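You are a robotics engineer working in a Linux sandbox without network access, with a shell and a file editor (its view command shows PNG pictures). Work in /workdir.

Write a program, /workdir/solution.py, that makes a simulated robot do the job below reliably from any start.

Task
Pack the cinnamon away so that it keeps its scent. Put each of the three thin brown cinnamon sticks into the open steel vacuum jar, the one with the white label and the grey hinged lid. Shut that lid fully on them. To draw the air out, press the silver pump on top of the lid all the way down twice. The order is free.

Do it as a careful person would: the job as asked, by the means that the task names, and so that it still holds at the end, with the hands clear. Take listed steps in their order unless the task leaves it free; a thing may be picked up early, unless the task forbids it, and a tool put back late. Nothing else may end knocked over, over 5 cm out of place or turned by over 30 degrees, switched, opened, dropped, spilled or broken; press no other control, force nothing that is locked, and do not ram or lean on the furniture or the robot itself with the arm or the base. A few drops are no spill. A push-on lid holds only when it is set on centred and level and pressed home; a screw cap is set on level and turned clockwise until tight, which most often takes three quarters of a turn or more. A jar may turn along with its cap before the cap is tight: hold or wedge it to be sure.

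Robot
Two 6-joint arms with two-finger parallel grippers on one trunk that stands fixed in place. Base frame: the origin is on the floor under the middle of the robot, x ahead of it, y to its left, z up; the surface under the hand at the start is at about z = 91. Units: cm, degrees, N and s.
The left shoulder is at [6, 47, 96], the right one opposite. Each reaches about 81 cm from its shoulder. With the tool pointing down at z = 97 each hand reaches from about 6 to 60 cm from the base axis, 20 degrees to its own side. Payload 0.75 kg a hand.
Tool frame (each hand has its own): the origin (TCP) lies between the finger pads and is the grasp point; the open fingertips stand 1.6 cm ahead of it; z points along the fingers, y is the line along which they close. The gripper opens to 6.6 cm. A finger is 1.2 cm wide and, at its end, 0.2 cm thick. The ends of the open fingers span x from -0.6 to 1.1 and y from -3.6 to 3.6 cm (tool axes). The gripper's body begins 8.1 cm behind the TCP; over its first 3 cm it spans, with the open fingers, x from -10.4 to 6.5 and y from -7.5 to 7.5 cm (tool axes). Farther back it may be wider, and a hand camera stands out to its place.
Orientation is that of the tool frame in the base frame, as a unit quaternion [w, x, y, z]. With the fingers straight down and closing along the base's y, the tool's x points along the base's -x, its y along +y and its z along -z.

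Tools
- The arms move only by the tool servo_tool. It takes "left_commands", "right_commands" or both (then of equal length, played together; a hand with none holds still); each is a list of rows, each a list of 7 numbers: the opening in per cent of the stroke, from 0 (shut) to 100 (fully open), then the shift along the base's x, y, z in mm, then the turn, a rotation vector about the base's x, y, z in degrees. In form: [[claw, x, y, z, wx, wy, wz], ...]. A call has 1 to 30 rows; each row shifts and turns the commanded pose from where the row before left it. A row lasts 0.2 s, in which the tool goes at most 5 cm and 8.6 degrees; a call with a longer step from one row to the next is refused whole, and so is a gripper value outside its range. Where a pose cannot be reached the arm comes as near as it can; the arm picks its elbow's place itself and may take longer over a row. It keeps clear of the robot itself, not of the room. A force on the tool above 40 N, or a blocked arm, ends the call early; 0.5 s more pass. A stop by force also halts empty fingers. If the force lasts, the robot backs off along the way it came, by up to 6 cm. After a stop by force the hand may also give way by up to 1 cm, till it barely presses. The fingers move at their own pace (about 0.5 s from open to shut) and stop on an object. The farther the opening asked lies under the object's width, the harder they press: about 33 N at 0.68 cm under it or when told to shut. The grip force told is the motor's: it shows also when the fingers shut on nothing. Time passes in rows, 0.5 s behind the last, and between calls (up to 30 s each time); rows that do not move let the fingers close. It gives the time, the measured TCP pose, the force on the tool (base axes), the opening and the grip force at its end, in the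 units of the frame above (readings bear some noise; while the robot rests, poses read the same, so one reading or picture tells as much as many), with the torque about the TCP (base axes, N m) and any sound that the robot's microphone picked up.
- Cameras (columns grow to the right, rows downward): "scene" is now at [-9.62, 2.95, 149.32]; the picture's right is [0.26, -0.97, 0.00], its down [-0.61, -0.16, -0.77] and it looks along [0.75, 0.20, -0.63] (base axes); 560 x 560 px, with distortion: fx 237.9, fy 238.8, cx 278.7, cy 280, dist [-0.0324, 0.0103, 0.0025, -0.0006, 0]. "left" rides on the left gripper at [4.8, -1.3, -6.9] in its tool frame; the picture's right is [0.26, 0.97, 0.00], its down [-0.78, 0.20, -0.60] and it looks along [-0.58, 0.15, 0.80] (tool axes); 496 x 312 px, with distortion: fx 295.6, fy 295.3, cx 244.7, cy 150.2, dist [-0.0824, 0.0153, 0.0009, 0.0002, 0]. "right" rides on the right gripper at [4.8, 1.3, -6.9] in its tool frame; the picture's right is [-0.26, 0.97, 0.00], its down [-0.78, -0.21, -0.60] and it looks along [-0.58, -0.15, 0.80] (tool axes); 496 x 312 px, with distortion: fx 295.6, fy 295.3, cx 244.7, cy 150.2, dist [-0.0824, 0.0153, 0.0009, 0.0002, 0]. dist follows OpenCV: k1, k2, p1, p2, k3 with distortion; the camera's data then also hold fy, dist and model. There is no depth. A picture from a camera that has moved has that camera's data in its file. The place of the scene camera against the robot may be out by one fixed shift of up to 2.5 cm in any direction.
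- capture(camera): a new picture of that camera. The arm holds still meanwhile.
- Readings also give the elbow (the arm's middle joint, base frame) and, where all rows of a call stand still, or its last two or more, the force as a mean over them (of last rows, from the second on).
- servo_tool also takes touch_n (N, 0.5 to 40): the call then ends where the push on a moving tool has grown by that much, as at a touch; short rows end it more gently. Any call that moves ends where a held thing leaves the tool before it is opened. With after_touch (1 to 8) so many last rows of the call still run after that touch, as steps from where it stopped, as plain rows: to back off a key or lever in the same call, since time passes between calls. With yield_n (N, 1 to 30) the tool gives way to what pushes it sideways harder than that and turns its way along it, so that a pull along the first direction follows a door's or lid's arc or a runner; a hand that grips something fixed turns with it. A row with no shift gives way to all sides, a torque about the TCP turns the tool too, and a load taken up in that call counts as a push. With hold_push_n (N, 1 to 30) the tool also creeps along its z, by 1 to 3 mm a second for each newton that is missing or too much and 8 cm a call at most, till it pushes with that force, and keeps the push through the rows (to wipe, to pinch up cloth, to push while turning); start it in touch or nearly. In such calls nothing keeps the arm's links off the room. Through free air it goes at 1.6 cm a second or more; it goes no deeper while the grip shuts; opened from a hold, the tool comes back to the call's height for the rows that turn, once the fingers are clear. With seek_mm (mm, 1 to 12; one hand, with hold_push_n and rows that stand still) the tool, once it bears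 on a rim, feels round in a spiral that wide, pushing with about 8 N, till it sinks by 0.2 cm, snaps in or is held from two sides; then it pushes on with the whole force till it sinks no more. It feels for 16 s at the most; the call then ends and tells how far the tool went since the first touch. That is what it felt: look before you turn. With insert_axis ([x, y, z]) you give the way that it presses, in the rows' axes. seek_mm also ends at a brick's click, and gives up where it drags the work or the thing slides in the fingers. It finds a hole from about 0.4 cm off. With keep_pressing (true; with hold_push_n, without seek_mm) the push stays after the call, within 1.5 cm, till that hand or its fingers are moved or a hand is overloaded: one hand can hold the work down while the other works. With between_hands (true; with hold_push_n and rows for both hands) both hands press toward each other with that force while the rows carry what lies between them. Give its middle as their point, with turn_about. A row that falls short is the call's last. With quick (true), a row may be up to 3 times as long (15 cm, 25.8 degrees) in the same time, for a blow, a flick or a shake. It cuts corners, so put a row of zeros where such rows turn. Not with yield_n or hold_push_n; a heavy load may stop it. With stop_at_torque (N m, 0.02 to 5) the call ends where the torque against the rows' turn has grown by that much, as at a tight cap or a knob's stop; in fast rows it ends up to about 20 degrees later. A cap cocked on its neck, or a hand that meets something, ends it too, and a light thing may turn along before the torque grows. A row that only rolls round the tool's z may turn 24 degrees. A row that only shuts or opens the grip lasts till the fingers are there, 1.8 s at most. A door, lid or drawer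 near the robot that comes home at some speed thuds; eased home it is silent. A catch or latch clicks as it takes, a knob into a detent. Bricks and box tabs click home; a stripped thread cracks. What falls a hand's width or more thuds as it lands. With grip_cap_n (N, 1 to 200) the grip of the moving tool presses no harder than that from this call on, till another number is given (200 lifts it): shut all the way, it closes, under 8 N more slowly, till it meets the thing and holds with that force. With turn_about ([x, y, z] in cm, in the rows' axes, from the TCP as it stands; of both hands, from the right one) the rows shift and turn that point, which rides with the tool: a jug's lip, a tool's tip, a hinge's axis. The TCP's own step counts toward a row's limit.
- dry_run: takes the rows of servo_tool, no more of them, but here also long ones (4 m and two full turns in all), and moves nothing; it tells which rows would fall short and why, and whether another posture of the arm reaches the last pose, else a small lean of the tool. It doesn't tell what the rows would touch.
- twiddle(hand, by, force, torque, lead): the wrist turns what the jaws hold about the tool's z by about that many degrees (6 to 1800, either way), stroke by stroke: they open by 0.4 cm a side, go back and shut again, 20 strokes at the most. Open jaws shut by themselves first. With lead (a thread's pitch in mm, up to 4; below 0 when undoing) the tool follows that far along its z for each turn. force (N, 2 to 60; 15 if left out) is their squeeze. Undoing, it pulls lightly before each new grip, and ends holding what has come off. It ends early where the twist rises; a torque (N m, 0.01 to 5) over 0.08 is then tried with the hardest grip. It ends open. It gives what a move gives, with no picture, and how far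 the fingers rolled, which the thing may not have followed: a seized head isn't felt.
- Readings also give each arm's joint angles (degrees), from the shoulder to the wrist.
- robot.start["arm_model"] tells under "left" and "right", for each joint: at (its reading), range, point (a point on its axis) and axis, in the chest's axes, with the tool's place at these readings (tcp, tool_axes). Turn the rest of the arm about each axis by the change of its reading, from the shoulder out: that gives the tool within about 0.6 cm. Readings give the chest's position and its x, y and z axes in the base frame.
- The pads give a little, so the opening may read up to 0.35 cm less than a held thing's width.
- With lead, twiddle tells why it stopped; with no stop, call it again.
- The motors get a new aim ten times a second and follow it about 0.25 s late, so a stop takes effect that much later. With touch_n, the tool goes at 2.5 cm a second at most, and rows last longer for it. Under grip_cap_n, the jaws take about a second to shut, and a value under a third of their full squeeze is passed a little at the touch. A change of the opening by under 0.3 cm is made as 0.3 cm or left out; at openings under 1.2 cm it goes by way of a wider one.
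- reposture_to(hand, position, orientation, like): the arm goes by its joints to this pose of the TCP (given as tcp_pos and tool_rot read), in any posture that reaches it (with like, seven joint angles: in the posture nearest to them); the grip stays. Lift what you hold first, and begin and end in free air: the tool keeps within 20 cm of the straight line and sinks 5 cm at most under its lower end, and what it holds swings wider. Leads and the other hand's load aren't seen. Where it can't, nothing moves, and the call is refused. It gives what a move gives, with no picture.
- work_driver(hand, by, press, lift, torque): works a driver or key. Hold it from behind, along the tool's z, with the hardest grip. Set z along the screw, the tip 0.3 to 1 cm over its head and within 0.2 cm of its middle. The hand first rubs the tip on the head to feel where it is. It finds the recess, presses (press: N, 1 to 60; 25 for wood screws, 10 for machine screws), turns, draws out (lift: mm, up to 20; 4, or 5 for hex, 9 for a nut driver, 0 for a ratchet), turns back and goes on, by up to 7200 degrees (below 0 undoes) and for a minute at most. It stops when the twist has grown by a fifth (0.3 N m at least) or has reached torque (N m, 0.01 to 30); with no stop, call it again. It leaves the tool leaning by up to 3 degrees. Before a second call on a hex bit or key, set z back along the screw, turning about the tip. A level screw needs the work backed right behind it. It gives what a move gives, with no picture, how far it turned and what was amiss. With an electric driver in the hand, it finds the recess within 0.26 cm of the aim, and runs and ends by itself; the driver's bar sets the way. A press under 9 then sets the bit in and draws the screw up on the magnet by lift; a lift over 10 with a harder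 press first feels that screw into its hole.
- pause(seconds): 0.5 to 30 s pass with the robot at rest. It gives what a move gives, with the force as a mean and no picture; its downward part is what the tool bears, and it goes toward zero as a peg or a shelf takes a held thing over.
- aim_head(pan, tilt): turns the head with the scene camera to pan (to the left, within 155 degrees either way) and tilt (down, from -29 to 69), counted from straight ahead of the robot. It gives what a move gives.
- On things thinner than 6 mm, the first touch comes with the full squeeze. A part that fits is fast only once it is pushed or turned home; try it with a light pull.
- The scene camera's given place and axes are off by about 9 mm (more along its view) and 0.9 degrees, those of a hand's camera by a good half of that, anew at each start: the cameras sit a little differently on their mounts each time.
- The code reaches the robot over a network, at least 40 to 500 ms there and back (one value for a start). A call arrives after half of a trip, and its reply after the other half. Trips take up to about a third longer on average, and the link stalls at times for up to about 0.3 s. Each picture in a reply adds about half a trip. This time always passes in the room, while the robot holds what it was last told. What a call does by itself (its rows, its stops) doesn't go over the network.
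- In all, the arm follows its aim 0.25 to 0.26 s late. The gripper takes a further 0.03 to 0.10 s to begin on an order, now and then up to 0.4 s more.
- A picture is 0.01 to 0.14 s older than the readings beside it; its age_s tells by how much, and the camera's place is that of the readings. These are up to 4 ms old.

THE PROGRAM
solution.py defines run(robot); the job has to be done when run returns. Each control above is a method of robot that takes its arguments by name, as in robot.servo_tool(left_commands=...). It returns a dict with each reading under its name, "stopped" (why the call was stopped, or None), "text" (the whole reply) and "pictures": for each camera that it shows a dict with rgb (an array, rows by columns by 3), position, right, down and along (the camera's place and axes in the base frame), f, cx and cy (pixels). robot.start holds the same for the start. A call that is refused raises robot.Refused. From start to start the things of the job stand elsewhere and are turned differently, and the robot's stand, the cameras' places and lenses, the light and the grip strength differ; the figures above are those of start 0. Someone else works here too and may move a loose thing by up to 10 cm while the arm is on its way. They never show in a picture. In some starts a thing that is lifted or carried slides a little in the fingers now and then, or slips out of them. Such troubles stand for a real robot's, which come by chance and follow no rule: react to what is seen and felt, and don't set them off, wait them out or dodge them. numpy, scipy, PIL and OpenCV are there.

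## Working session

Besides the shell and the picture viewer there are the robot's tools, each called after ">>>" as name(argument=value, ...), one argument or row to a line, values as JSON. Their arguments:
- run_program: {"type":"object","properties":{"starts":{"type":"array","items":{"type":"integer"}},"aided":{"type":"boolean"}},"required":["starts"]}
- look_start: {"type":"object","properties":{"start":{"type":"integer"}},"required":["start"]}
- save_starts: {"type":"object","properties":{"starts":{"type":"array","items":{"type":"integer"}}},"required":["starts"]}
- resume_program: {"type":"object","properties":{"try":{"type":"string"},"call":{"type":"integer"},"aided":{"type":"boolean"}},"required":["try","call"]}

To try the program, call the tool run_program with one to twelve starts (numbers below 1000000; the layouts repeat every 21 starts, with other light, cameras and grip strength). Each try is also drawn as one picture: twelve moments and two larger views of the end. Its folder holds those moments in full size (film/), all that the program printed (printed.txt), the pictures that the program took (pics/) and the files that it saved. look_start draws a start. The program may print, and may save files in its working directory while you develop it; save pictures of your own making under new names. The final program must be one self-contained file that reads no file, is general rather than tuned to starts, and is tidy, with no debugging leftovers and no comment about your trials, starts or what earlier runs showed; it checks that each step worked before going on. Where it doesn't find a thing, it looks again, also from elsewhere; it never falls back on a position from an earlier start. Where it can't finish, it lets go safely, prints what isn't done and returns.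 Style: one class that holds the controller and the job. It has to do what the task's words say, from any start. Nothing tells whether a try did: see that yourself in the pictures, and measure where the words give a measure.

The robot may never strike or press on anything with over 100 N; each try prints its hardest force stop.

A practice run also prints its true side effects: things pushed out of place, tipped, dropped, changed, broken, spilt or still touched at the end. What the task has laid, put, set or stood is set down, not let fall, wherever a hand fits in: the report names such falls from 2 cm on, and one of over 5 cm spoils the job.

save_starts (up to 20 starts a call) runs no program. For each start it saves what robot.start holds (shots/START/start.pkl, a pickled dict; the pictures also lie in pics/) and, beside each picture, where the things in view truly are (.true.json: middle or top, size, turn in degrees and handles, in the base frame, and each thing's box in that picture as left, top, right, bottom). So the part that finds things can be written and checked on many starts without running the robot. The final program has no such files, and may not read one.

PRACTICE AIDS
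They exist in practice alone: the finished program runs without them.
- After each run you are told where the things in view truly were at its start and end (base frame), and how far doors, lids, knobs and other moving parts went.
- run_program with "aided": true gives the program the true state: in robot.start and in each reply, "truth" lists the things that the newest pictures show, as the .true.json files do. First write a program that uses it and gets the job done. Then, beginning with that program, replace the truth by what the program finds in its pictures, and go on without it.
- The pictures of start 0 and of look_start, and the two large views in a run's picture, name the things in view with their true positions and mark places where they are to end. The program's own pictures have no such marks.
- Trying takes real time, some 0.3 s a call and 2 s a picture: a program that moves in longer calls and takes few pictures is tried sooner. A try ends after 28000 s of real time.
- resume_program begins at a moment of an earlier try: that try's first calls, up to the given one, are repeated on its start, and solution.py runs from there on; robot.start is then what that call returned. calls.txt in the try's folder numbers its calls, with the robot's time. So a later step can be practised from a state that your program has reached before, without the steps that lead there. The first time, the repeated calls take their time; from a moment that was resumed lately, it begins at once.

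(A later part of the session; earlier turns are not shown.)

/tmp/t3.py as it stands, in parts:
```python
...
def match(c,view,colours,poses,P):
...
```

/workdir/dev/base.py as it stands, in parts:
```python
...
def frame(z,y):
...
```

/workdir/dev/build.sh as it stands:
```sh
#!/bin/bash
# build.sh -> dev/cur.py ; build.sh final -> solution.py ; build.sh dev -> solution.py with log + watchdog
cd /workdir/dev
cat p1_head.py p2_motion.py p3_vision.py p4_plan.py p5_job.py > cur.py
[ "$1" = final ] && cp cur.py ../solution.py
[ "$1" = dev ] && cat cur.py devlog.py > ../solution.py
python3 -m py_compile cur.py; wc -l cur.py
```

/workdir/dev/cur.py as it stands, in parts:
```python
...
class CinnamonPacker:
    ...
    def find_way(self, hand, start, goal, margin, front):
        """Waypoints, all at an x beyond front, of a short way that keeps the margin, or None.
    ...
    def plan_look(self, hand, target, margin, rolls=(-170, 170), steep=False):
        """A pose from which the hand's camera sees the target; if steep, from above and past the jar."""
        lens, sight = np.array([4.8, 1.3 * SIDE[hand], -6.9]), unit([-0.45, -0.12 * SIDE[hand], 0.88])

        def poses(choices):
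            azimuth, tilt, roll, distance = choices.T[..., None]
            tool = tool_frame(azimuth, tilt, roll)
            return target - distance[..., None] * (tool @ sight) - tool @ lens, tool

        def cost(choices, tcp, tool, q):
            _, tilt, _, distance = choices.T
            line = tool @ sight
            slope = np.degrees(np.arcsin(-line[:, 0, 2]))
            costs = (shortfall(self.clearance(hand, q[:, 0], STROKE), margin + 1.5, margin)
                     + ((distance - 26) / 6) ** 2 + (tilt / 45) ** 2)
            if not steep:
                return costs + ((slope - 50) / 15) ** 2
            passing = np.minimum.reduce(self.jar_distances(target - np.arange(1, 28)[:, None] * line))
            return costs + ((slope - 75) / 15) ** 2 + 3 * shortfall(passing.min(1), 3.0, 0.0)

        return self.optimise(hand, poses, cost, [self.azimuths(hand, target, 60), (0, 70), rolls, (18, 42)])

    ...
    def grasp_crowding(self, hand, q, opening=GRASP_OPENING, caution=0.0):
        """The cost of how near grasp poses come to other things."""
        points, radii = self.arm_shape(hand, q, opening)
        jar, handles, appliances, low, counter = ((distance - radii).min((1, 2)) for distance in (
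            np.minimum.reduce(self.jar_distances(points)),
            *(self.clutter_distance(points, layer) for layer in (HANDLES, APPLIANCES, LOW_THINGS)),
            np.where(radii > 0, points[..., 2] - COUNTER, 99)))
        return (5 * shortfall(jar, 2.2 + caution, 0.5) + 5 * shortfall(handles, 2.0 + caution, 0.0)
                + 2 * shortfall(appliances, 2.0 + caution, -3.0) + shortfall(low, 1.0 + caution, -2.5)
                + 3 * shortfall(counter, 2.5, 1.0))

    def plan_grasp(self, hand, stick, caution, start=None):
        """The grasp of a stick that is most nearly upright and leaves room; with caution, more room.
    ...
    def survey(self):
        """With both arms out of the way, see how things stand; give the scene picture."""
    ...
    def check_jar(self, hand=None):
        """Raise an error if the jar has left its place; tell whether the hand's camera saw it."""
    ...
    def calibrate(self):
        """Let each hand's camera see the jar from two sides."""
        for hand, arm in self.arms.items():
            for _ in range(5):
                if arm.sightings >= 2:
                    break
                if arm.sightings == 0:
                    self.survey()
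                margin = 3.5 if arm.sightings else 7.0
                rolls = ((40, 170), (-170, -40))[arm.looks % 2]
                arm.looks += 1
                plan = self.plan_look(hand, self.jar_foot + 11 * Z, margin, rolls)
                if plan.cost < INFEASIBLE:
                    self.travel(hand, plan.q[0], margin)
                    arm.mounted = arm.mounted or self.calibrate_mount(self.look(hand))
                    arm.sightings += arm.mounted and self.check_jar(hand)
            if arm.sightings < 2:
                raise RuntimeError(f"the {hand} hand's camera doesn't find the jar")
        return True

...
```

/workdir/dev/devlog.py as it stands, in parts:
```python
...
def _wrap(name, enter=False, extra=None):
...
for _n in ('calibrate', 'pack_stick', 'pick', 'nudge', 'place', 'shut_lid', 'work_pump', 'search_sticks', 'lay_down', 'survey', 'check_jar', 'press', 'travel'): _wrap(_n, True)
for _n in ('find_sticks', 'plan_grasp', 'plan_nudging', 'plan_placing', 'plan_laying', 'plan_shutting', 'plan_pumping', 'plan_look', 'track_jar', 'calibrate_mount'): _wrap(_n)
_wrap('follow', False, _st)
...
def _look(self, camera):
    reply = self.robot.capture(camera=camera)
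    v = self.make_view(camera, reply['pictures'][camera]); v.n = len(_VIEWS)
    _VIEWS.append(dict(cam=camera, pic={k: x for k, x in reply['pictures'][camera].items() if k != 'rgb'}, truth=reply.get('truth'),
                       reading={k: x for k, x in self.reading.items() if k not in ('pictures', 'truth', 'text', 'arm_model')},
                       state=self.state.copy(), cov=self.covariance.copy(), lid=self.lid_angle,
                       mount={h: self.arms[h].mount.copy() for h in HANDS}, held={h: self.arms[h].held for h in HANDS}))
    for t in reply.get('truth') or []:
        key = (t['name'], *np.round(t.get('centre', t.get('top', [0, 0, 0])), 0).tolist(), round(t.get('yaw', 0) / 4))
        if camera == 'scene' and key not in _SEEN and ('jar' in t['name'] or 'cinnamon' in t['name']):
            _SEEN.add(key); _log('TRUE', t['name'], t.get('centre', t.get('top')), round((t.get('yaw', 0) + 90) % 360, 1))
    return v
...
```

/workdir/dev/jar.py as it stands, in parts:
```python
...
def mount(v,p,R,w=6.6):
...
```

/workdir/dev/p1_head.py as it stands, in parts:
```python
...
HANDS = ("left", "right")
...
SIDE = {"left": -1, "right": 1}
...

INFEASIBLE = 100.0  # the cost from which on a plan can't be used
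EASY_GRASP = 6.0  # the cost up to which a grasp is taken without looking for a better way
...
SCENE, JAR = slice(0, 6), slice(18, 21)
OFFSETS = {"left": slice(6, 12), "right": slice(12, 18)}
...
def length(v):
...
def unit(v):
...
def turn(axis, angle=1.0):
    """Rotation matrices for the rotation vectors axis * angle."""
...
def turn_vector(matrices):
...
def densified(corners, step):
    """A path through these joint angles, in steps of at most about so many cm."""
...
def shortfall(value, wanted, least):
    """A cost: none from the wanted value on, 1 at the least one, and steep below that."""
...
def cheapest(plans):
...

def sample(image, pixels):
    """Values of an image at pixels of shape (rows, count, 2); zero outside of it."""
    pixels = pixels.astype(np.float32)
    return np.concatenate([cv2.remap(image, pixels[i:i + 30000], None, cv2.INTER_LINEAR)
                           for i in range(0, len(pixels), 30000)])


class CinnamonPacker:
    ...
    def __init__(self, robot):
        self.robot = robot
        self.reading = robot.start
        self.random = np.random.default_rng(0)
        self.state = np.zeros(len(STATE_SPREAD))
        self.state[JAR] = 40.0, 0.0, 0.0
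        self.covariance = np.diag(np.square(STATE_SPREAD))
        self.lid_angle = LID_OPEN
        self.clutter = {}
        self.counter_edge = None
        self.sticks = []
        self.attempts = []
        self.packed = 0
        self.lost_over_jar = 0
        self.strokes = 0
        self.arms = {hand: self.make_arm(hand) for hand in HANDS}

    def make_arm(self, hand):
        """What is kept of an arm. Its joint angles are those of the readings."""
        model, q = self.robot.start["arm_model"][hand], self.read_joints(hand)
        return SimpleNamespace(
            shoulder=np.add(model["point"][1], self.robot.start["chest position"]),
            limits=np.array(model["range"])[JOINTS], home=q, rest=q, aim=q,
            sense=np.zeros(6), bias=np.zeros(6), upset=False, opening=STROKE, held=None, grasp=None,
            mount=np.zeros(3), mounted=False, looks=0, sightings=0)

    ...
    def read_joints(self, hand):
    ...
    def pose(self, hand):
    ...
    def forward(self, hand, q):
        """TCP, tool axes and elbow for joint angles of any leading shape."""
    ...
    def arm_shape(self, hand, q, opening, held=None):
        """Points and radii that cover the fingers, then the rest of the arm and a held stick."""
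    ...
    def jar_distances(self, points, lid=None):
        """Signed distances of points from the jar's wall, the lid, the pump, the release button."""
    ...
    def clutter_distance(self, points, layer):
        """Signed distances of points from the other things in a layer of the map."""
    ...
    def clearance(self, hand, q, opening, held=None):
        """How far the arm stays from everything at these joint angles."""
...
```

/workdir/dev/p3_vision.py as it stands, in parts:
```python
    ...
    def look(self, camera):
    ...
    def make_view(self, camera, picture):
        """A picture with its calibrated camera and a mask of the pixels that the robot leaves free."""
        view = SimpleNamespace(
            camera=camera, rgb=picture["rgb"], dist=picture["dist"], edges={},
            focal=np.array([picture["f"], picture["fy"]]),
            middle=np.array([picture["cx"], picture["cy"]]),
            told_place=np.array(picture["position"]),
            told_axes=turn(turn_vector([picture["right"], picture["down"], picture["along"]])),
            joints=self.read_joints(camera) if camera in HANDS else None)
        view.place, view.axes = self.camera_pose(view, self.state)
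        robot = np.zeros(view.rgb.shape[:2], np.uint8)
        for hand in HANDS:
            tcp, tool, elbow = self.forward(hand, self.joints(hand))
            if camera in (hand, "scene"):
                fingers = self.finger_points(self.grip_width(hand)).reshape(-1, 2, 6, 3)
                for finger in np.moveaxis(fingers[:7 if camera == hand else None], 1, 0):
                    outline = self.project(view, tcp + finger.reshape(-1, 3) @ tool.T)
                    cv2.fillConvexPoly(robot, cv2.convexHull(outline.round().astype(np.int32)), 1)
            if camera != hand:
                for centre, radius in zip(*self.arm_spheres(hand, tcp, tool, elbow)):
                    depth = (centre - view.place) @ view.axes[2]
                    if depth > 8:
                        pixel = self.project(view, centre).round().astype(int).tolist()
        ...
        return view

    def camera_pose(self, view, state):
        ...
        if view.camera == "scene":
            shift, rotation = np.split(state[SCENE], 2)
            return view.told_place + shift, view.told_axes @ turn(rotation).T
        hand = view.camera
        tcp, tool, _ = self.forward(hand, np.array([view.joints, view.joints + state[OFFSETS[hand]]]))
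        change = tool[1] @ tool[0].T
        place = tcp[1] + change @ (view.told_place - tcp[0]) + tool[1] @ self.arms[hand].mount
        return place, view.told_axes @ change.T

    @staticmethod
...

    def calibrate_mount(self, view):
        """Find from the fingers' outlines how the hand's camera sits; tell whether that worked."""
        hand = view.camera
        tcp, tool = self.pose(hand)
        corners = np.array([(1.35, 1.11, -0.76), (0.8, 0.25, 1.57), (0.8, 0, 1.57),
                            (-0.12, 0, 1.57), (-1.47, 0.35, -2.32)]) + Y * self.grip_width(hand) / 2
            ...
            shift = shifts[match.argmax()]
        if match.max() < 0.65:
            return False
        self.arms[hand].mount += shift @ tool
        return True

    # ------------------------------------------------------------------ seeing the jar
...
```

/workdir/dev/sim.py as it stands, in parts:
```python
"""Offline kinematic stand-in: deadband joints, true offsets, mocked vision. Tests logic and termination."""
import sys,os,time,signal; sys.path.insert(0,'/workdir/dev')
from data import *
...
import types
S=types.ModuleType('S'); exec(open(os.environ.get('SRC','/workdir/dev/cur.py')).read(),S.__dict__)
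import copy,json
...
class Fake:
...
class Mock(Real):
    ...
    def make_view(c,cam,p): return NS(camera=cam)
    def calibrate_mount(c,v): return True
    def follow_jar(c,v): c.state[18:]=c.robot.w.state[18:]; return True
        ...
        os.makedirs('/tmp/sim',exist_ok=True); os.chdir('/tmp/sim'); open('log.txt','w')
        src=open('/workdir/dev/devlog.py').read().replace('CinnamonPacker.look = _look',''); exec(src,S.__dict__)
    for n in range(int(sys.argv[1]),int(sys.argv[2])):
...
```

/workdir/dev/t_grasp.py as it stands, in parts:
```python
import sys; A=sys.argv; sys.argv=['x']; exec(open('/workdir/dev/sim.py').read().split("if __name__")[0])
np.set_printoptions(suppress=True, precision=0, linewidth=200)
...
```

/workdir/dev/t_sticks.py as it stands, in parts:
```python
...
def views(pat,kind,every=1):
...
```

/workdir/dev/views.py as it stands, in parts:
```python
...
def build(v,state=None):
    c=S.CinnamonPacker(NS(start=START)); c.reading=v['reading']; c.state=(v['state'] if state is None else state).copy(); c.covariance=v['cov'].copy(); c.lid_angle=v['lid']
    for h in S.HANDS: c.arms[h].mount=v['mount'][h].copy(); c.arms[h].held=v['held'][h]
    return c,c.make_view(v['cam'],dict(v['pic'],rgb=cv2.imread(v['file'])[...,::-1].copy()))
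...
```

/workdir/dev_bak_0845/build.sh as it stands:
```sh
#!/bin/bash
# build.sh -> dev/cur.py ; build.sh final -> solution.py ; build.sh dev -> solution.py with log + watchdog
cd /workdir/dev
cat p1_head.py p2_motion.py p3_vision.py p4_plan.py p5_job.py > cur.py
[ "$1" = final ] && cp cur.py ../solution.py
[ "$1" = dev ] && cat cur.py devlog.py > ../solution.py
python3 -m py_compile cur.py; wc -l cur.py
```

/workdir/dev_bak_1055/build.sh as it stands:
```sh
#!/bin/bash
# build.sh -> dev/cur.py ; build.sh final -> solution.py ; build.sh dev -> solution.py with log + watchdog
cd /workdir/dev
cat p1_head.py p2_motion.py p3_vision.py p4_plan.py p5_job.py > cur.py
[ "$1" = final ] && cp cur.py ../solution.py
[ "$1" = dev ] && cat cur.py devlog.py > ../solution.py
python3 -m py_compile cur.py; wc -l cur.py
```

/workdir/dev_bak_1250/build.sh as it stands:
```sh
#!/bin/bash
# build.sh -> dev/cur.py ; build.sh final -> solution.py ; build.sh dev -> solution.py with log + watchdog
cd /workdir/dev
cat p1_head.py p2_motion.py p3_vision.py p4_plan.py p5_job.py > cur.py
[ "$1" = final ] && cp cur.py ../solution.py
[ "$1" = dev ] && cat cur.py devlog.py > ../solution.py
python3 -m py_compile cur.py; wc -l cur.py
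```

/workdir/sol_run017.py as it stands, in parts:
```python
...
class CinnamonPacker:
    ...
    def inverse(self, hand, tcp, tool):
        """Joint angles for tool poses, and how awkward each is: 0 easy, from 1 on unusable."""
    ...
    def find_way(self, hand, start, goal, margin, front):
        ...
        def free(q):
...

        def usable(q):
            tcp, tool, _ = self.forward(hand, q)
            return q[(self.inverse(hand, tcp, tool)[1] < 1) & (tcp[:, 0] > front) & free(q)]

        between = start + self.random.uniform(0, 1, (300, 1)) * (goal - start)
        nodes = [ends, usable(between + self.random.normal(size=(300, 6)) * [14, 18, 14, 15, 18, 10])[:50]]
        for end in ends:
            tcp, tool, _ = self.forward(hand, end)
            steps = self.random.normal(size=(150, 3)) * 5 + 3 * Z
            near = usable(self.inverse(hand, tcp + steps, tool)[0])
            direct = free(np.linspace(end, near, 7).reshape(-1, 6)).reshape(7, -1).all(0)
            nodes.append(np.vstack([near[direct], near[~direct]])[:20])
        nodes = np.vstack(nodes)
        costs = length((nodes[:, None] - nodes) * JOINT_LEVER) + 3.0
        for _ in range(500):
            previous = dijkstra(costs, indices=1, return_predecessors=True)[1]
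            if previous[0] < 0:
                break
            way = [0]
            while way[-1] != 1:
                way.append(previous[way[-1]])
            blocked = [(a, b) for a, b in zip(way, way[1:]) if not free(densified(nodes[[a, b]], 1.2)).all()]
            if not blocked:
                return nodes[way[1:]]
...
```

```bash
cd /workdir; cat > dev/ed.py <<'EOF'
def sub(p,a,b):
    s=open(p).read(); assert s.count(a)==1,(p,a,s.count(a)); open(p,'w').write(s.replace(a,b))
H,M,V,P,J=('/workdir/dev/'+n for n in ('p1_head.py','p2_motion.py','p3_vision.py','p4_plan.py','p5_job.py'))
EOF
python - <<'EOF'
import sys; sys.path.insert(0,'/workdir/dev')
from ed import *
sub(P,"2 * shortfall(appliances, 2.0 + caution, -3.0)","4 * shortfall(appliances, 2.5 + caution, -1.5)")
sub(H,"""        self.arms = {hand: self.make_arm(hand) for hand in HANDS}
""","""        self.arms = {hand: self.make_arm(hand) for hand in HANDS}
""")
sub(H,'''        """What is kept of an arm. Its joint angles are those of the readings."""
        model, q = self.robot.start["arm_model"][hand], self.read_joints(hand)
        return SimpleNamespace(
            shoulder=np.add(model["point"][1], self.robot.start["chest position"]),
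''','''        """What is kept of an arm: joint angles as they are read, its camera in the tool frame."""
        start = self.robot.start
        model, q = start["arm_model"][hand], self.read_joints(hand)
        place, axes = told_pose(start["pictures"][hand])
        tool = Rotation.from_quat(np.roll(start[hand + "_tool_rot"], -1)).as_matrix()
        return SimpleNamespace(
            shoulder=np.add(model["point"][1], start["chest position"]),
''')
sub(H,"""            mount=np.zeros(3), mounted=False, looks=0, sightings=0)""",
"""            lens=(place - start[hand + "_tcp_pos"]) @ tool, lens_axes=axes @ tool, lens_match=0.0,
            looks=0, sightings=0)""")
sub(H,'''def sample(image, pixels):''','''def told_pose(picture):
    """The camera's place and, as rows, its axes, as a picture gives them."""
    axes = turn(turn_vector([picture["right"], picture["down"], picture["along"]]))
    return np.array(picture["position"]), axes


def sample(image, pixels):''')
sub(V,"""            middle=np.array([picture["cx"], picture["cy"]]),
            told_place=np.array(picture["position"]),
            told_axes=turn(turn_vector([picture["right"], picture["down"], picture["along"]])),
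""","""            middle=np.array([picture["cx"], picture["cy"]]), told=told_pose(picture),
""")
sub(V,"""            shift, rotation = np.split(state[SCENE], 2)
            return view.told_place + shift, view.told_axes @ turn(rotation).T
        hand = view.camera
        tcp, tool, _ = self.forward(hand, np.array([view.joints, view.joints + state[OFFSETS[hand]]]))
        change = tool[1] @ tool[0].T
        place = tcp[1] + change @ (view.told_place - tcp[0]) + tool[1] @ self.arms[hand].mount
        return place, view.told_axes @ change.T
""","""            (place, axes), (shift, rotation) = view.told, np.split(state[SCENE], 2)
            return place + shift, axes @ turn(rotation).T
        arm = self.arms[view.camera]
        tcp, tool, _ = self.forward(view.camera, view.joints + state[OFFSETS[view.camera]])
        return tcp + tool @ arm.lens, arm.lens_axes @ tool.T
""")
sub(V,'''    def calibrate_mount(self, view):
        """Find from the fingers' outlines how the hand's camera sits; tell whether that worked."""
        hand = view.camera
        tcp, tool = self.pose(hand)
''','''    def calibrate_lens(self, hand):
        """Find from the open fingers' outlines where the hand's camera sits, till that is clear."""
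        arm = self.arms[hand]
        if arm.lens_match > CLEAR_MATCH:
            return
        view = self.look(hand)
        tcp, tool = self.pose(hand)
''')
sub(V,"""        if match.max() < 0.65:
            return False
        self.arms[hand].mount += shift @ tool
        return True
""","""        if match.max() > max(arm.lens_match, FAIR_MATCH):
            arm.lens, arm.lens_match = arm.lens + shift @ tool, match.max()
""")
sub(H,"""INFEASIBLE = 100.0""","""FAIR_MATCH, CLEAR_MATCH = 0.55, 0.7  # of the fingers' outlines with a picture
INFEASIBLE = 100.0""")
sub(P,"""        lens, sight = np.array([4.8, 1.3 * SIDE[hand], -6.9]), unit([-0.45, -0.12 * SIDE[hand], 0.88])""",
"""        lens, sight = self.arms[hand].lens, unit([-0.45, -0.12 * SIDE[hand], 0.88])""")
sub(J,"""                    self.survey()
                margin = 3.5""","""                    self.survey()
                    self.calibrate_lens(hand)
                margin = 3.5""")
sub(J,"""                    arm.mounted = arm.mounted or self.calibrate_mount(self.look(hand))
                    arm.sightings += arm.mounted and self.check_jar(hand)
""","""                    self.calibrate_lens(hand)
                    arm.sightings += arm.lens_match > FAIR_MATCH and self.check_jar(hand)
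""")
sub('/workdir/dev/sim.py',"def calibrate_mount(c,v): return True","def calibrate_lens(c,h): c.arms[h].lens_match=1")
D='/workdir/dev/devlog.py'
sub(D,", 'track_jar', 'calibrate_mount'): _wrap(_n)",", 'track_jar'): _wrap(_n)\n_wrap('calibrate_lens', False, lambda s, r, h: f'{s.arms[h].lens} {s.arms[h].lens_match:.2f}')")
sub(D,"mount={h: self.arms[h].mount.copy() for h in HANDS}","lens={h: (self.arms[h].lens.copy(), self.arms[h].lens_axes) for h in HANDS}")
sub('/workdir/dev/views.py',"""c.arms[h].mount=v['mount'][h].copy(); c.arms[h].held=v['held'][h]""","""c.arms[h].lens,c.arms[h].lens_axes=v['lens'][h] if 'lens' in v else (c.arms[h].lens,c.arms[h].lens_axes); c.arms[h].held=v['held'][h]""")
EOF
dev/build.sh dev; cp sol_run017.py solution.py; grep -n "mount" dev/cur.py
export OMP_NUM_THREADS=1; (timeout 560 python dev/sim.py 0 11 0 > /tmp/a1.txt 2>&1 & timeout 560 python dev/sim.py 11 21 0 > /tmp/a2.txt 2>&1; wait); cat /tmp/a1.txt /tmp/a2.txt
```

```text
1390 cur.py
0 inside 3 lid 0.0 strokes 2 minc 1.36 toaster 3.5 t 179 calls 87 cpu 23
1 inside 3 lid 0.0 strokes 2 minc 1.42 toaster 8.6 t 192 calls 92 cpu 27
2 inside 3 lid 0.0 strokes 2 minc 1.35 toaster 8.1 t 184 calls 91 cpu 17
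3 inside 3 lid 0.0 strokes 2 minc 1.17 toaster 1.4 t 181 calls 90 cpu 16
4 inside 3 lid 0.0 strokes 2 minc 1.31 toaster 7.8 t 202 calls 105 cpu 30
5 inside 3 lid 0.0 strokes 2 minc 1.32 toaster 99.0 t 185 calls 90 cpu 21
6 inside 3 lid 0.0 strokes 2 minc 1.32 toaster 10.6 t 179 calls 89 cpu 16
7 inside 3 lid 0.0 strokes 2 minc 1.33 toaster 8.2 t 195 calls 95 cpu 24
8 inside 3 lid 0.0 strokes 2 minc 1.18 toaster 9.9 t 189 calls 92 cpu 19
9 inside 3 lid 0.0 strokes 2 minc 1.40 toaster 99.0 t 189 calls 91 cpu 14
10 inside 3 lid 0.0 strokes 2 minc 0.81 toaster 4.9 t 184 calls 90 cpu 19
11 inside 3 lid 0.0 strokes 2 minc 1.35 toaster 4.3 t 173 calls 86 cpu 20
12 inside 3 lid 0.0 strokes 2 minc 1.14 toaster 2.0 t 190 calls 93 cpu 19
13 inside 3 lid 0.0 strokes 2 minc 1.14 toaster 13.6 t 174 calls 91 cpu 15
Setback: there is no free way for the arm
14 inside 3 lid 0.0 strokes 2 minc 0.81 toaster 0.7 t 186 calls 93 cpu 27
15 inside 3 lid 0.0 strokes 2 minc 1.21 toaster 10.2 t 188 calls 89 cpu 24
16 inside 3 lid 0.0 strokes 2 minc 1.34 toaster 6.2 t 178 calls 90 cpu 18
17 inside 3 lid 0.0 strokes 2 minc 1.47 toaster 10.8 t 178 calls 88 cpu 14
18 inside 3 lid 0.0 strokes 2 minc 1.42 toaster 9.7 t 177 calls 88 cpu 13
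19 inside 3 lid 0.0 strokes 2 minc 1.08 toaster 99.0 t 193 calls 92 cpu 14
20 inside 3 lid 0.0 strokes 2 minc 1.44 toaster 3.8 t 190 calls 90 cpu 18
```

```bash
cd /workdir; cat > dev/t_way.py <<'EOF'
import sys; A=sys.argv; sys.argv=['x']; exec(open('/workdir/dev/sim.py').read().split("if __name__")[0])
np.set_printoptions(suppress=True, precision=1, linewidth=200)
for n in map(int,A[1].split(',')):
    f=Fake(n,0); c=f.w
    for x in f.sticks:
        p=S.cheapest(c.plan_grasp(h,np.r_[x,1],0) for h in S.HANDS)
        if p.cost<0.8: continue
        print(n,x,p.hand,'cost %.1f'%p.cost,p.choice,'room',c.clearance(p.hand,p.q,p.opening))
        for seed in range(6):
            c.random=np.random.default_rng(seed); arm=c.arms[p.hand]; arm.opening=p.opening; t=time.time()
            for share in (1,.6,.3):
                w=c.find_way(p.hand,arm.home,p.q[0],2.5*share,c.counter_edge-6)
                if w is not None: break
            if w is None: print('  none'); continue
            path=S.densified(np.vstack([arm.home,w]),0.4); P,r=c.arm_shape(p.hand,path,p.opening)
            d=np.abs(P-f.box)-[13.5,8.5,9.5]; T=(S.length(np.maximum(d,0))+np.minimum(d.max(-1),0)-r).min(1)
            J=(np.minimum.reduce(c.jar_distances(P))-r).min(1); Ap=(c.clutter_distance(P,S.APPLIANCES)-r).min(1); L=(c.clutter_distance(P,S.LOW_THINGS)-r).min(1); Hd=(c.clutter_distance(P,S.HANDLES)-r).min(1)
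            print('  share',share,'legs',len(w),'len %.0f'%(len(path)*.4),'T %.1f J %.1f A %.1f L %.1f H %.1f'%(T.min(),J.min(),Ap.min(),L.min(),Hd.min()),'cpu %.1f'%(time.time()-t))
EOF
export OMP_NUM_THREADS=1; (timeout 560 python dev/t_way.py 14,3 > /tmp/a1.txt 2>&1 & timeout 560 python dev/t_way.py 10,12 > /tmp/a2.txt 2>&1; wait); cat /tmp/a1.txt /tmp/a2.txt
```

```text
14 [ 41.7 -15.9 151. ] right cost 1.6 [ 35.5  -0.6 -10.9   0.1   0.8] room [ 2.   1.5 -0.1]
  none
  none
  share 0.3 legs 3 len 82 T 0.7 J 0.9 A 0.9 L 3.6 H 2.5 cpu 3.0
  share 0.3 legs 3 len 68 T 0.4 J 0.8 A 0.8 L 3.7 H 2.4 cpu 2.2
  share 0.3 legs 3 len 76 T 1.3 J 1.2 A 1.0 L 3.7 H 2.5 cpu 1.5
  share 0.3 legs 3 len 79 T 0.8 J 0.9 A 0.6 L 3.7 H 2.5 cpu 2.1
3 [ 36.4   4.1 174. ] left cost 0.9 [ 25.5   0.5 -14.9   0.3   0.2] room [ 3.6  1.8 -0.1]
  share 1 legs 1 len 65 T 40.4 J 3.6 A 6.5 L 9.7 H 3.1 cpu 0.1
  share 1 legs 1 len 65 T 40.4 J 3.6 A 6.5 L 9.7 H 3.1 cpu 0.1
  share 1 legs 1 len 65 T 40.4 J 3.6 A 6.5 L 9.7 H 3.1 cpu 0.1
  share 1 legs 1 len 65 T 40.4 J 3.6 A 6.5 L 9.7 H 3.1 cpu 0.1
  share 1 legs 1 len 65 T 40.4 J 3.6 A 6.5 L 9.7 H 3.1 cpu 0.1
  share 1 legs 1 len 65 T 40.4 J 3.6 A 6.5 L 9.7 H 3.1 cpu 0.1
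10 [ 46.7 -10.8  28. ] right cost 1.3 [34.9  0.   1.   0.7  0.9] room [ 2.   1.4 -0.1]
  share 1 legs 3 len 64 T 6.0 J 2.0 A 4.9 L 2.7 H 2.6 cpu 0.2
  share 1 legs 4 len 72 T 4.6 J 2.0 A 3.5 L 2.3 H 2.6 cpu 0.7
  share 0.6 legs 2 len 66 T 5.5 J 1.7 A 4.3 L 2.8 H 2.0 cpu 0.5
  share 0.6 legs 2 len 65 T 5.9 J 1.9 A 4.8 L 2.4 H 2.1 cpu 0.9
  share 1 legs 3 len 67 T 6.3 J 2.0 A 5.2 L 2.8 H 2.8 cpu 0.2
  share 1 legs 3 len 66 T 6.8 J 2.0 A 5.5 L 2.7 H 4.0 cpu 0.2
12 [ 47.9 -15.  100. ] right cost 2.5 [ 35.2   0.3 -27.6   0.7   0.8] room [ 2.1  0.7 -0.9]
  share 1 legs 2 len 49 T 2.5 J 2.7 A 3.1 L 2.4 H 2.1 cpu 0.1
  share 1 legs 2 len 50 T 2.6 J 3.0 A 3.8 L 2.4 H 2.0 cpu 0.1
  share 1 legs 2 len 52 T 2.8 J 2.8 A 3.8 L 2.4 H 2.1 cpu 0.2
  share 1 legs 2 len 49 T 2.8 J 3.1 A 3.2 L 2.4 H 2.1 cpu 0.1
  share 1 legs 2 len 51 T 2.9 J 2.7 A 3.9 L 2.4 H 2.1 cpu 0.1
  share 1 legs 2 len 53 T 2.9 J 2.8 A 4.0 L 2.4 H 2.1 cpu 0.1
```

```bash
cd /workdir; python - <<'EOF'
import sys; sys.path.insert(0,'/workdir/dev')
from ed import *
sub(P,'''        def usable(q):
            tcp, tool, _ = self.forward(hand, q)
            return q[(self.inverse(hand, tcp, tool)[1] < 1) & (tcp[:, 0] > front) & free(q)]

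        between = start + self.random.uniform(0, 1, (300, 1)) * (goal - start)
        nodes = [ends, usable(between + self.random.normal(size=(300, 6)) * [14, 18, 14, 15, 18, 10])[:50]]
        for end in ends:
            tcp, tool, _ = self.forward(hand, end)
            steps = self.random.normal(size=(150, 3)) * 5 + 3 * Z
            near = usable(self.inverse(hand, tcp + steps, tool)[0])
            direct = free(np.linspace(end, near, 7).reshape(-1, 6)).reshape(7, -1).all(0)
            nodes.append(np.vstack([near[direct], near[~direct]])[:20])
        nodes = np.vstack(nodes)
''','''        def usable(q):
            tcp, tool, _ = self.forward(hand, q)
            return (self.inverse(hand, tcp, tool)[1] < 1) & (tcp[:, 0] > front) & free(q)

        def branches(roots):
            """The roomiest of some poses nearby that can be reached from these in a straight way."""
            roots = self.random.choice(roots, 200)
            tcp, tool, _ = self.forward(hand, roots)
            shifts, turns = self.random.normal(size=(2, len(roots), 3))
            near = self.inverse(hand, tcp + 4 * shifts, turn(turns, 8) @ tool)[0]
            roots, near = (q[usable(near)] for q in (roots, near))
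            near = near[free(np.linspace(roots, near, 7).reshape(-1, 6)).reshape(7, -1).all(0)]
            return near[np.argsort(-self.clearance(hand, near, arm.opening, arm.held))[:10]]

        between = start + self.random.uniform(0, 1, (300, 1)) * (goal - start)
        between += self.random.normal(size=(300, 6)) * [14, 18, 14, 15, 18, 10]
        nodes = [ends, between[usable(between)][:50]]
        for tree in np.split(ends, 2):
            for _ in range(4):
                tree = np.vstack([tree, branches(tree[-10:])])
            nodes.append(tree[1:])
        nodes = np.vstack(nodes)
''')
EOF
dev/build.sh dev; cp sol_run017.py solution.py
export OMP_NUM_THREADS=1; (timeout 560 python dev/t_way.py 14 > /tmp/a1.txt 2>&1 & timeout 560 python dev/t_way.py 10,12 > /tmp/a2.txt 2>&1; wait); cat /tmp/a1.txt /tmp/a2.txt
```

```text
1399 cur.py
14 [ 41.7 -15.9 151. ] right cost 1.6 [ 35.5  -0.6 -10.9   0.1   0.8] room [ 2.   1.5 -0.1]
  share 0.6 legs 3 len 71 T 0.8 J 1.7 A 1.7 L 3.7 H 2.5 cpu 2.4
  share 0.3 legs 3 len 63 T 0.8 J 1.1 A 0.5 L 3.7 H 2.5 cpu 4.5
  share 0.3 legs 3 len 59 T -0.1 J 0.9 A 1.0 L 1.6 H 1.5 cpu 3.7
  none
  share 0.6 legs 3 len 80 T 0.1 J 1.9 A 1.5 L 3.7 H 2.4 cpu 3.0
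  share 0.3 legs 3 len 67 T -0.3 J 1.0 A 0.9 L 3.1 H 2.0 cpu 5.3
10 [ 46.7 -10.8  28. ] right cost 1.3 [34.9  0.   1.   0.7  0.9] room [ 2.   1.4 -0.1]
  share 1 legs 3 len 70 T 8.1 J 2.0 A 8.5 L 2.6 H 4.4 cpu 0.8
  share 0.6 legs 2 len 63 T 7.2 J 1.9 A 5.9 L 2.3 H 4.1 cpu 1.8
  share 0.6 legs 2 len 63 T 6.0 J 1.8 A 4.9 L 3.1 H 3.2 cpu 2.1
  share 1 legs 3 len 68 T 6.7 J 2.0 A 5.5 L 2.6 H 4.4 cpu 0.8
  share 1 legs 3 len 66 T 5.9 J 2.0 A 4.9 L 3.1 H 2.6 cpu 0.8
  share 1 legs 3 len 69 T 5.4 J 2.0 A 5.7 L 3.1 H 4.4 cpu 0.8
12 [ 47.9 -15.  100. ] right cost 2.5 [ 35.2   0.3 -27.6   0.7   0.8] room [ 2.1  0.7 -0.9]
  share 1 legs 2 len 49 T 1.8 J 3.2 A 2.7 L 2.4 H 2.0 cpu 0.4
  share 1 legs 2 len 48 T 2.9 J 3.2 A 2.9 L 2.4 H 2.1 cpu 0.4
  share 1 legs 2 len 54 T 2.7 J 3.4 A 3.8 L 2.4 H 2.1 cpu 0.5
  share 1 legs 2 len 49 T 2.6 J 3.4 A 2.9 L 2.4 H 2.1 cpu 0.4
  share 1 legs 2 len 52 T 2.9 J 2.6 A 3.9 L 2.4 H 2.1 cpu 0.5
  share 1 legs 2 len 49 T 2.6 J 3.4 A 3.1 L 2.4 H 2.1 cpu 0.5
```

```bash
cd /workdir; cat > dev/t_way2.py <<'EOF'
import sys; A=sys.argv; sys.argv=['x']; exec(open('/workdir/dev/sim.py').read().split("if __name__")[0])
np.set_printoptions(suppress=True, precision=1, linewidth=200)
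f=Fake(int(A[1]),0); c=f.w; x=f.sticks[int(A[2])]; print(x,c.state[18:],f.box)
opt=c.optimise
for tw in map(float,A[3].split(',')):
    def o(hand,poses,cost,bounds,start=None):
        bounds=list(bounds); bounds[2]=(tw-.1,tw+.1); return opt(hand,poses,cost,bounds,start)
    c.optimise=o
    p=c.plan_grasp('right',np.r_[x,1],0); P,r=c.arm_shape(p.hand,p.q,p.opening)
    print('twist',tw,'cost %.1f'%p.cost,p.choice,'room',c.clearance(p.hand,p.q,p.opening),'A',(c.clutter_distance(P,S.APPLIANCES)-r).min(1),'J',(np.minimum.reduce(c.jar_distances(P))-r).min(1))
    for seed in range(3):
            c.random=np.random.default_rng(seed); arm=c.arms[p.hand]; arm.opening=p.opening; t=time.time()
            for share in (1,.6,.3):
                w=c.find_way(p.hand,arm.home,p.q[0],2.5*share,c.counter_edge-6)
                if w is not None: break
            if w is None: print('  none'); continue
            path=S.densified(np.vstack([arm.home,w]),0.4); P,r=c.arm_shape(p.hand,path,p.opening)
            d=np.abs(P-f.box)-[13.5,8.5,9.5]; T=(S.length(np.maximum(d,0))+np.minimum(d.max(-1),0)-r).min(1)
            J=(np.minimum.reduce(c.jar_distances(P))-r).min(1); Ap=(c.clutter_distance(P,S.APPLIANCES)-r).min(1); L=(c.clutter_distance(P,S.LOW_THINGS)-r).min(1); Hd=(c.clutter_distance(P,S.HANDLES)-r).min(1)
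            print('  share',share,'legs',len(w),'len %.0f'%(len(path)*.4),'T %.1f J %.1f A %.1f L %.1f H %.1f'%(T.min(),J.min(),Ap.min(),L.min(),Hd.min()),'cpu %.1f'%(time.time()-t))
EOF
export OMP_NUM_THREADS=1; (timeout 560 python dev/t_way2.py 14 2 -20,-30 > /tmp/a1.txt 2>&1 & timeout 560 python dev/t_way2.py 14 2 -40,0 > /tmp/a2.txt 2>&1; wait); cat /tmp/a1.txt /tmp/a2.txt
```

```text
[ 41.7 -15.9 151. ] [ 38.2  -5.7 -76. ] [ 64.4 -39.  100.5]
twist -20.0 cost 2.9 [ 29.3  -2.8 -20.    0.7   1. ] room [ 1.2  1.6 -0.2] A [1.2 1.8 2.7] J [1.7 1.9 2.3]
  share 0.3 legs 3 len 62 T 0.2 J 1.3 A 1.0 L 3.2 H 1.6 cpu 2.5
  none
  share 0.3 legs 3 len 66 T -0.3 J 1.2 A 0.9 L 2.3 H 1.5 cpu 5.4
twist -30.0 cost 5.1 [ 23.2  -3.6 -30.    0.7   0.8] room [ 1.1  1.2 -0.2] A [1.9 2.6 3.3] J [1.1 1.2 1.9]
  share 0.3 legs 3 len 66 T -0.2 J 0.9 A 1.1 L 4.7 H 1.5 cpu 3.2
  share 0.3 legs 3 len 55 T -0.9 J 0.8 A 1.1 L 4.8 H 0.8 cpu 1.8
  share 0.3 legs 4 len 57 T -0.3 J 1.0 A 1.5 L 2.1 H 1.1 cpu 2.5
[ 41.7 -15.9 151. ] [ 38.2  -5.7 -76. ] [ 64.4 -39.  100.5]
twist -40.0 cost 9.1 [ 19.5  -4.  -39.9   1.1   0.8] room [ 0.7  1.1 -0.2] A [2.7 3.3 4. ] J [0.7 1.1 1.3]
  share 1 legs 3 len 60 T 0.1 J 0.7 A 2.0 L 2.7 H 1.3 cpu 1.0
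  share 0.3 legs 3 len 50 T -0.4 J 0.7 A 1.4 L 5.2 H 1.2 cpu 4.0
  share 0.6 legs 3 len 56 T 0.2 J 0.7 A 1.5 L 4.3 H 1.3 cpu 4.2
twist 0.0 cost 2.6 [34.6  1.2 -0.1  0.2  0.7] room [ 1.9  1.5 -0.1] A [3.6 3.9 3.8] J [1.9 2.1 2.3]
  share 0.6 legs 3 len 68 T 1.7 J 1.6 A 1.4 L 4.6 H 3.8 cpu 3.0
  share 0.3 legs 3 len 64 T 0.5 J 0.7 A 0.8 L 4.4 H 3.1 cpu 6.2
  share 0.3 legs 3 len 63 T -0.0 J 1.1 A 0.9 L 1.6 H 1.5 cpu 5.5
```

```bash
cd /workdir; cat > dev/t_way3.py <<'EOF'
import sys; A=sys.argv; sys.argv=['x']; exec(open('/workdir/dev/sim.py').read().split("if __name__")[0])
np.set_printoptions(suppress=True, precision=1, linewidth=200)
def widen(c,hand,corners,margin,front,its=60,K=24):
    arm=c.arms[hand]; path=S.densified(corners,2.0); n=len(path); t=np.arange(n)
    def cost(paths):
        tcp,tool,_=c.forward(hand,paths); awk=c.inverse(hand,tcp,tool)[1]
        room=c.clearance(hand,paths,arm.opening,arm.held)
        steps=S.length(np.diff(paths,axis=-2)*S.JOINT_LEVER)
        return (np.maximum(margin-room,0)**3).sum(-1)+0.02*(steps**2).sum(-1)+10*(np.maximum(awk-.8,0)+np.maximum(front-tcp[...,0],0)).sum(-1),room
    for i in range(its):
        cur,room=cost(path)
        w=np.maximum(margin-room,0)**2+.01; mid=c.random.choice(n,(K,1),p=w/w.sum()); width=c.random.uniform(2,10,(K,1))
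        bump=np.maximum(1-np.abs(t-mid)/width,0)*np.minimum(np.minimum(t,t[::-1])/3,1)
        d=bump[...,None]*c.random.normal(size=(K,1,6))/S.JOINT_LEVER*c.random.uniform(.2,1.2,(K,1,1))
        cs=cost(path+d)[0]; good=cs<cur
        if good.any():
            cand=np.array([path+d[cs.argmin()],path+d[good].sum(0),path+d[good].sum(0)/2]); path=cand[cost(cand)[0].argmin()]
    return path
def rep(f,hand,path,op):
    c=f.w; path=S.densified(path,.4); P,r=c.arm_shape(hand,path,op)
    d=np.abs(P-f.box)-[13.5,8.5,9.5]; T=(S.length(np.maximum(d,0))+np.minimum(d.max(-1),0)-r).min(1)
    J=(np.minimum.reduce(c.jar_distances(P))-r).min(1); Ap=(c.clutter_distance(P,S.APPLIANCES)-r).min(1); L=(c.clutter_distance(P,S.LOW_THINGS)-r).min(1); Hd=(c.clutter_distance(P,S.HANDLES)-r).min(1)
    return 'len %.0f T %.1f J %.1f A %.1f L %.1f H %.1f'%(len(path)*.4,T.min(),J.min(),Ap.min(),L.min(),Hd.min())
f=Fake(int(A[1]),0); c=f.w; x=f.sticks[int(A[2])]
p=c.plan_grasp('right',np.r_[x,1],0); print(p.choice,p.cost); print(rep(f,'right',p.q[:2],p.opening))
for seed in map(int,A[3].split(',')):
    c.random=np.random.default_rng(seed); arm=c.arms[p.hand]; arm.opening=p.opening
    for share in (1,.6,.3,.1):
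        w=c.find_way(p.hand,arm.home,p.q[0],2.5*share,c.counter_edge-6)
        if w is not None: break
    if w is None: print('none'); continue
    w=np.vstack([arm.home,w]); t=time.time(); w2=widen(c,p.hand,w,3.0,c.counter_edge-6,int(A[4]))
    print(share,rep(f,p.hand,w,p.opening),'->',rep(f,p.hand,w2,p.opening),'cpu %.1f'%(time.time()-t))
    tcp,tool,_=c.forward(p.hand,w2); print('   ',tcp[-14::3].tolist().__repr__()[:0],np.c_[tcp,w2[:,5]][-16::3].round(0).tolist())
EOF
export OMP_NUM_THREADS=1; (timeout 560 python dev/t_way3.py 14 2 0,1,2,3 60 > /tmp/a1.txt 2>&1 & timeout 560 python dev/t_way3.py 14 2 0,1,2,3 200 > /tmp/a2.txt 2>&1; wait); cat /tmp/a1.txt /tmp/a2.txt
```

```text
[ 36.   -0.2 -11.    0.1   0.8] 1.5703191191135724
len 4 T 1.0 J 2.0 A 2.0 L 2.9 H 2.5
0.3 len 64 T 0.1 J 0.9 A 0.7 L 3.7 H 2.5 -> len 72 T 1.0 J 2.0 A 1.5 L 3.7 H 2.5 cpu 3.5
     [[47.0, -31.0, 113.0, 33.0], [49.0, -26.0, 111.0, 32.0], [51.0, -21.0, 109.0, 30.0], [52.0, -17.0, 107.0, 16.0], [51.0, -17.0, 101.0, 43.0], [44.0, -18.0, 96.0, 64.0]]
0.3 len 63 T 1.0 J 1.2 A 1.1 L 3.7 H 2.5 -> len 70 T 1.0 J 2.0 A 1.7 L 3.7 H 2.5 cpu 2.5
     [[43.0, -27.0, 118.0, 36.0], [46.0, -24.0, 115.0, 40.0], [48.0, -21.0, 111.0, 46.0], [52.0, -18.0, 109.0, 44.0], [50.0, -17.0, 98.0, 47.0], [44.0, -18.0, 96.0, 64.0]]
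0.6 len 64 T 1.0 J 1.6 A 1.5 L 3.7 H 2.5 -> len 71 T 0.3 J 2.0 A 1.6 L 3.7 H 2.5 cpu 2.8
     [[44.0, -26.0, 117.0, 31.0], [46.0, -24.0, 113.0, 28.0], [47.0, -21.0, 109.0, 27.0], [49.0, -18.0, 106.0, 32.0], [50.0, -16.0, 101.0, 43.0], [44.0, -18.0, 96.0, 64.0]]
0.6 len 77 T 1.0 J 1.6 A 1.7 L 3.2 H 2.4 -> len 81 T 0.4 J 2.0 A 1.8 L 3.6 H 2.5 cpu 3.2
     [[48.0, -29.0, 106.0, 37.0], [49.0, -27.0, 105.0, 46.0], [51.0, -26.0, 102.0, 47.0], [50.0, -22.0, 96.0, 51.0], [49.0, -19.0, 96.0, 57.0], [44.0, -18.0, 96.0, 64.0]]
[ 36.   -0.2 -11.    0.1   0.8] 1.5703191191135724
len 4 T 1.0 J 2.0 A 2.0 L 2.9 H 2.5
0.3 len 64 T 0.1 J 0.9 A 0.7 L 3.7 H 2.5 -> len 73 T 1.0 J 2.0 A 1.7 L 3.7 H 2.5 cpu 8.7
     [[47.0, -30.0, 111.0, 21.0], [49.0, -26.0, 110.0, 23.0], [51.0, -22.0, 109.0, 26.0], [53.0, -17.0, 108.0, 15.0], [51.0, -18.0, 98.0, 45.0], [44.0, -18.0, 96.0, 64.0]]
0.3 len 63 T 1.0 J 1.2 A 1.1 L 3.7 H 2.5 -> len 70 T 0.9 J 2.0 A 1.7 L 3.7 H 2.5 cpu 10.0
     [[46.0, -29.0, 115.0, 31.0], [47.0, -26.0, 113.0, 36.0], [48.0, -22.0, 110.0, 42.0], [52.0, -19.0, 108.0, 43.0], [50.0, -17.0, 98.0, 47.0], [44.0, -18.0, 96.0, 64.0]]
0.6 len 64 T 1.0 J 1.6 A 1.5 L 3.7 H 2.5 -> len 68 T 0.6 J 2.0 A 1.7 L 3.7 H 2.5 cpu 8.7
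     [[46.0, -28.0, 114.0, 26.0], [47.0, -24.0, 113.0, 26.0], [48.0, -21.0, 110.0, 27.0], [49.0, -18.0, 106.0, 31.0], [50.0, -16.0, 101.0, 42.0], [44.0, -18.0, 96.0, 64.0]]
0.6 len 77 T 1.0 J 1.6 A 1.7 L 3.2 H 2.4 -> len 80 T 0.4 J 2.0 A 1.7 L 3.7 H 2.5 cpu 10.4
     [[48.0, -30.0, 106.0, 41.0], [49.0, -27.0, 105.0, 47.0], [51.0, -26.0, 102.0, 47.0], [50.0, -22.0, 96.0, 51.0], [49.0, -19.0, 96.0, 57.0], [44.0, -18.0, 96.0, 64.0]]
```

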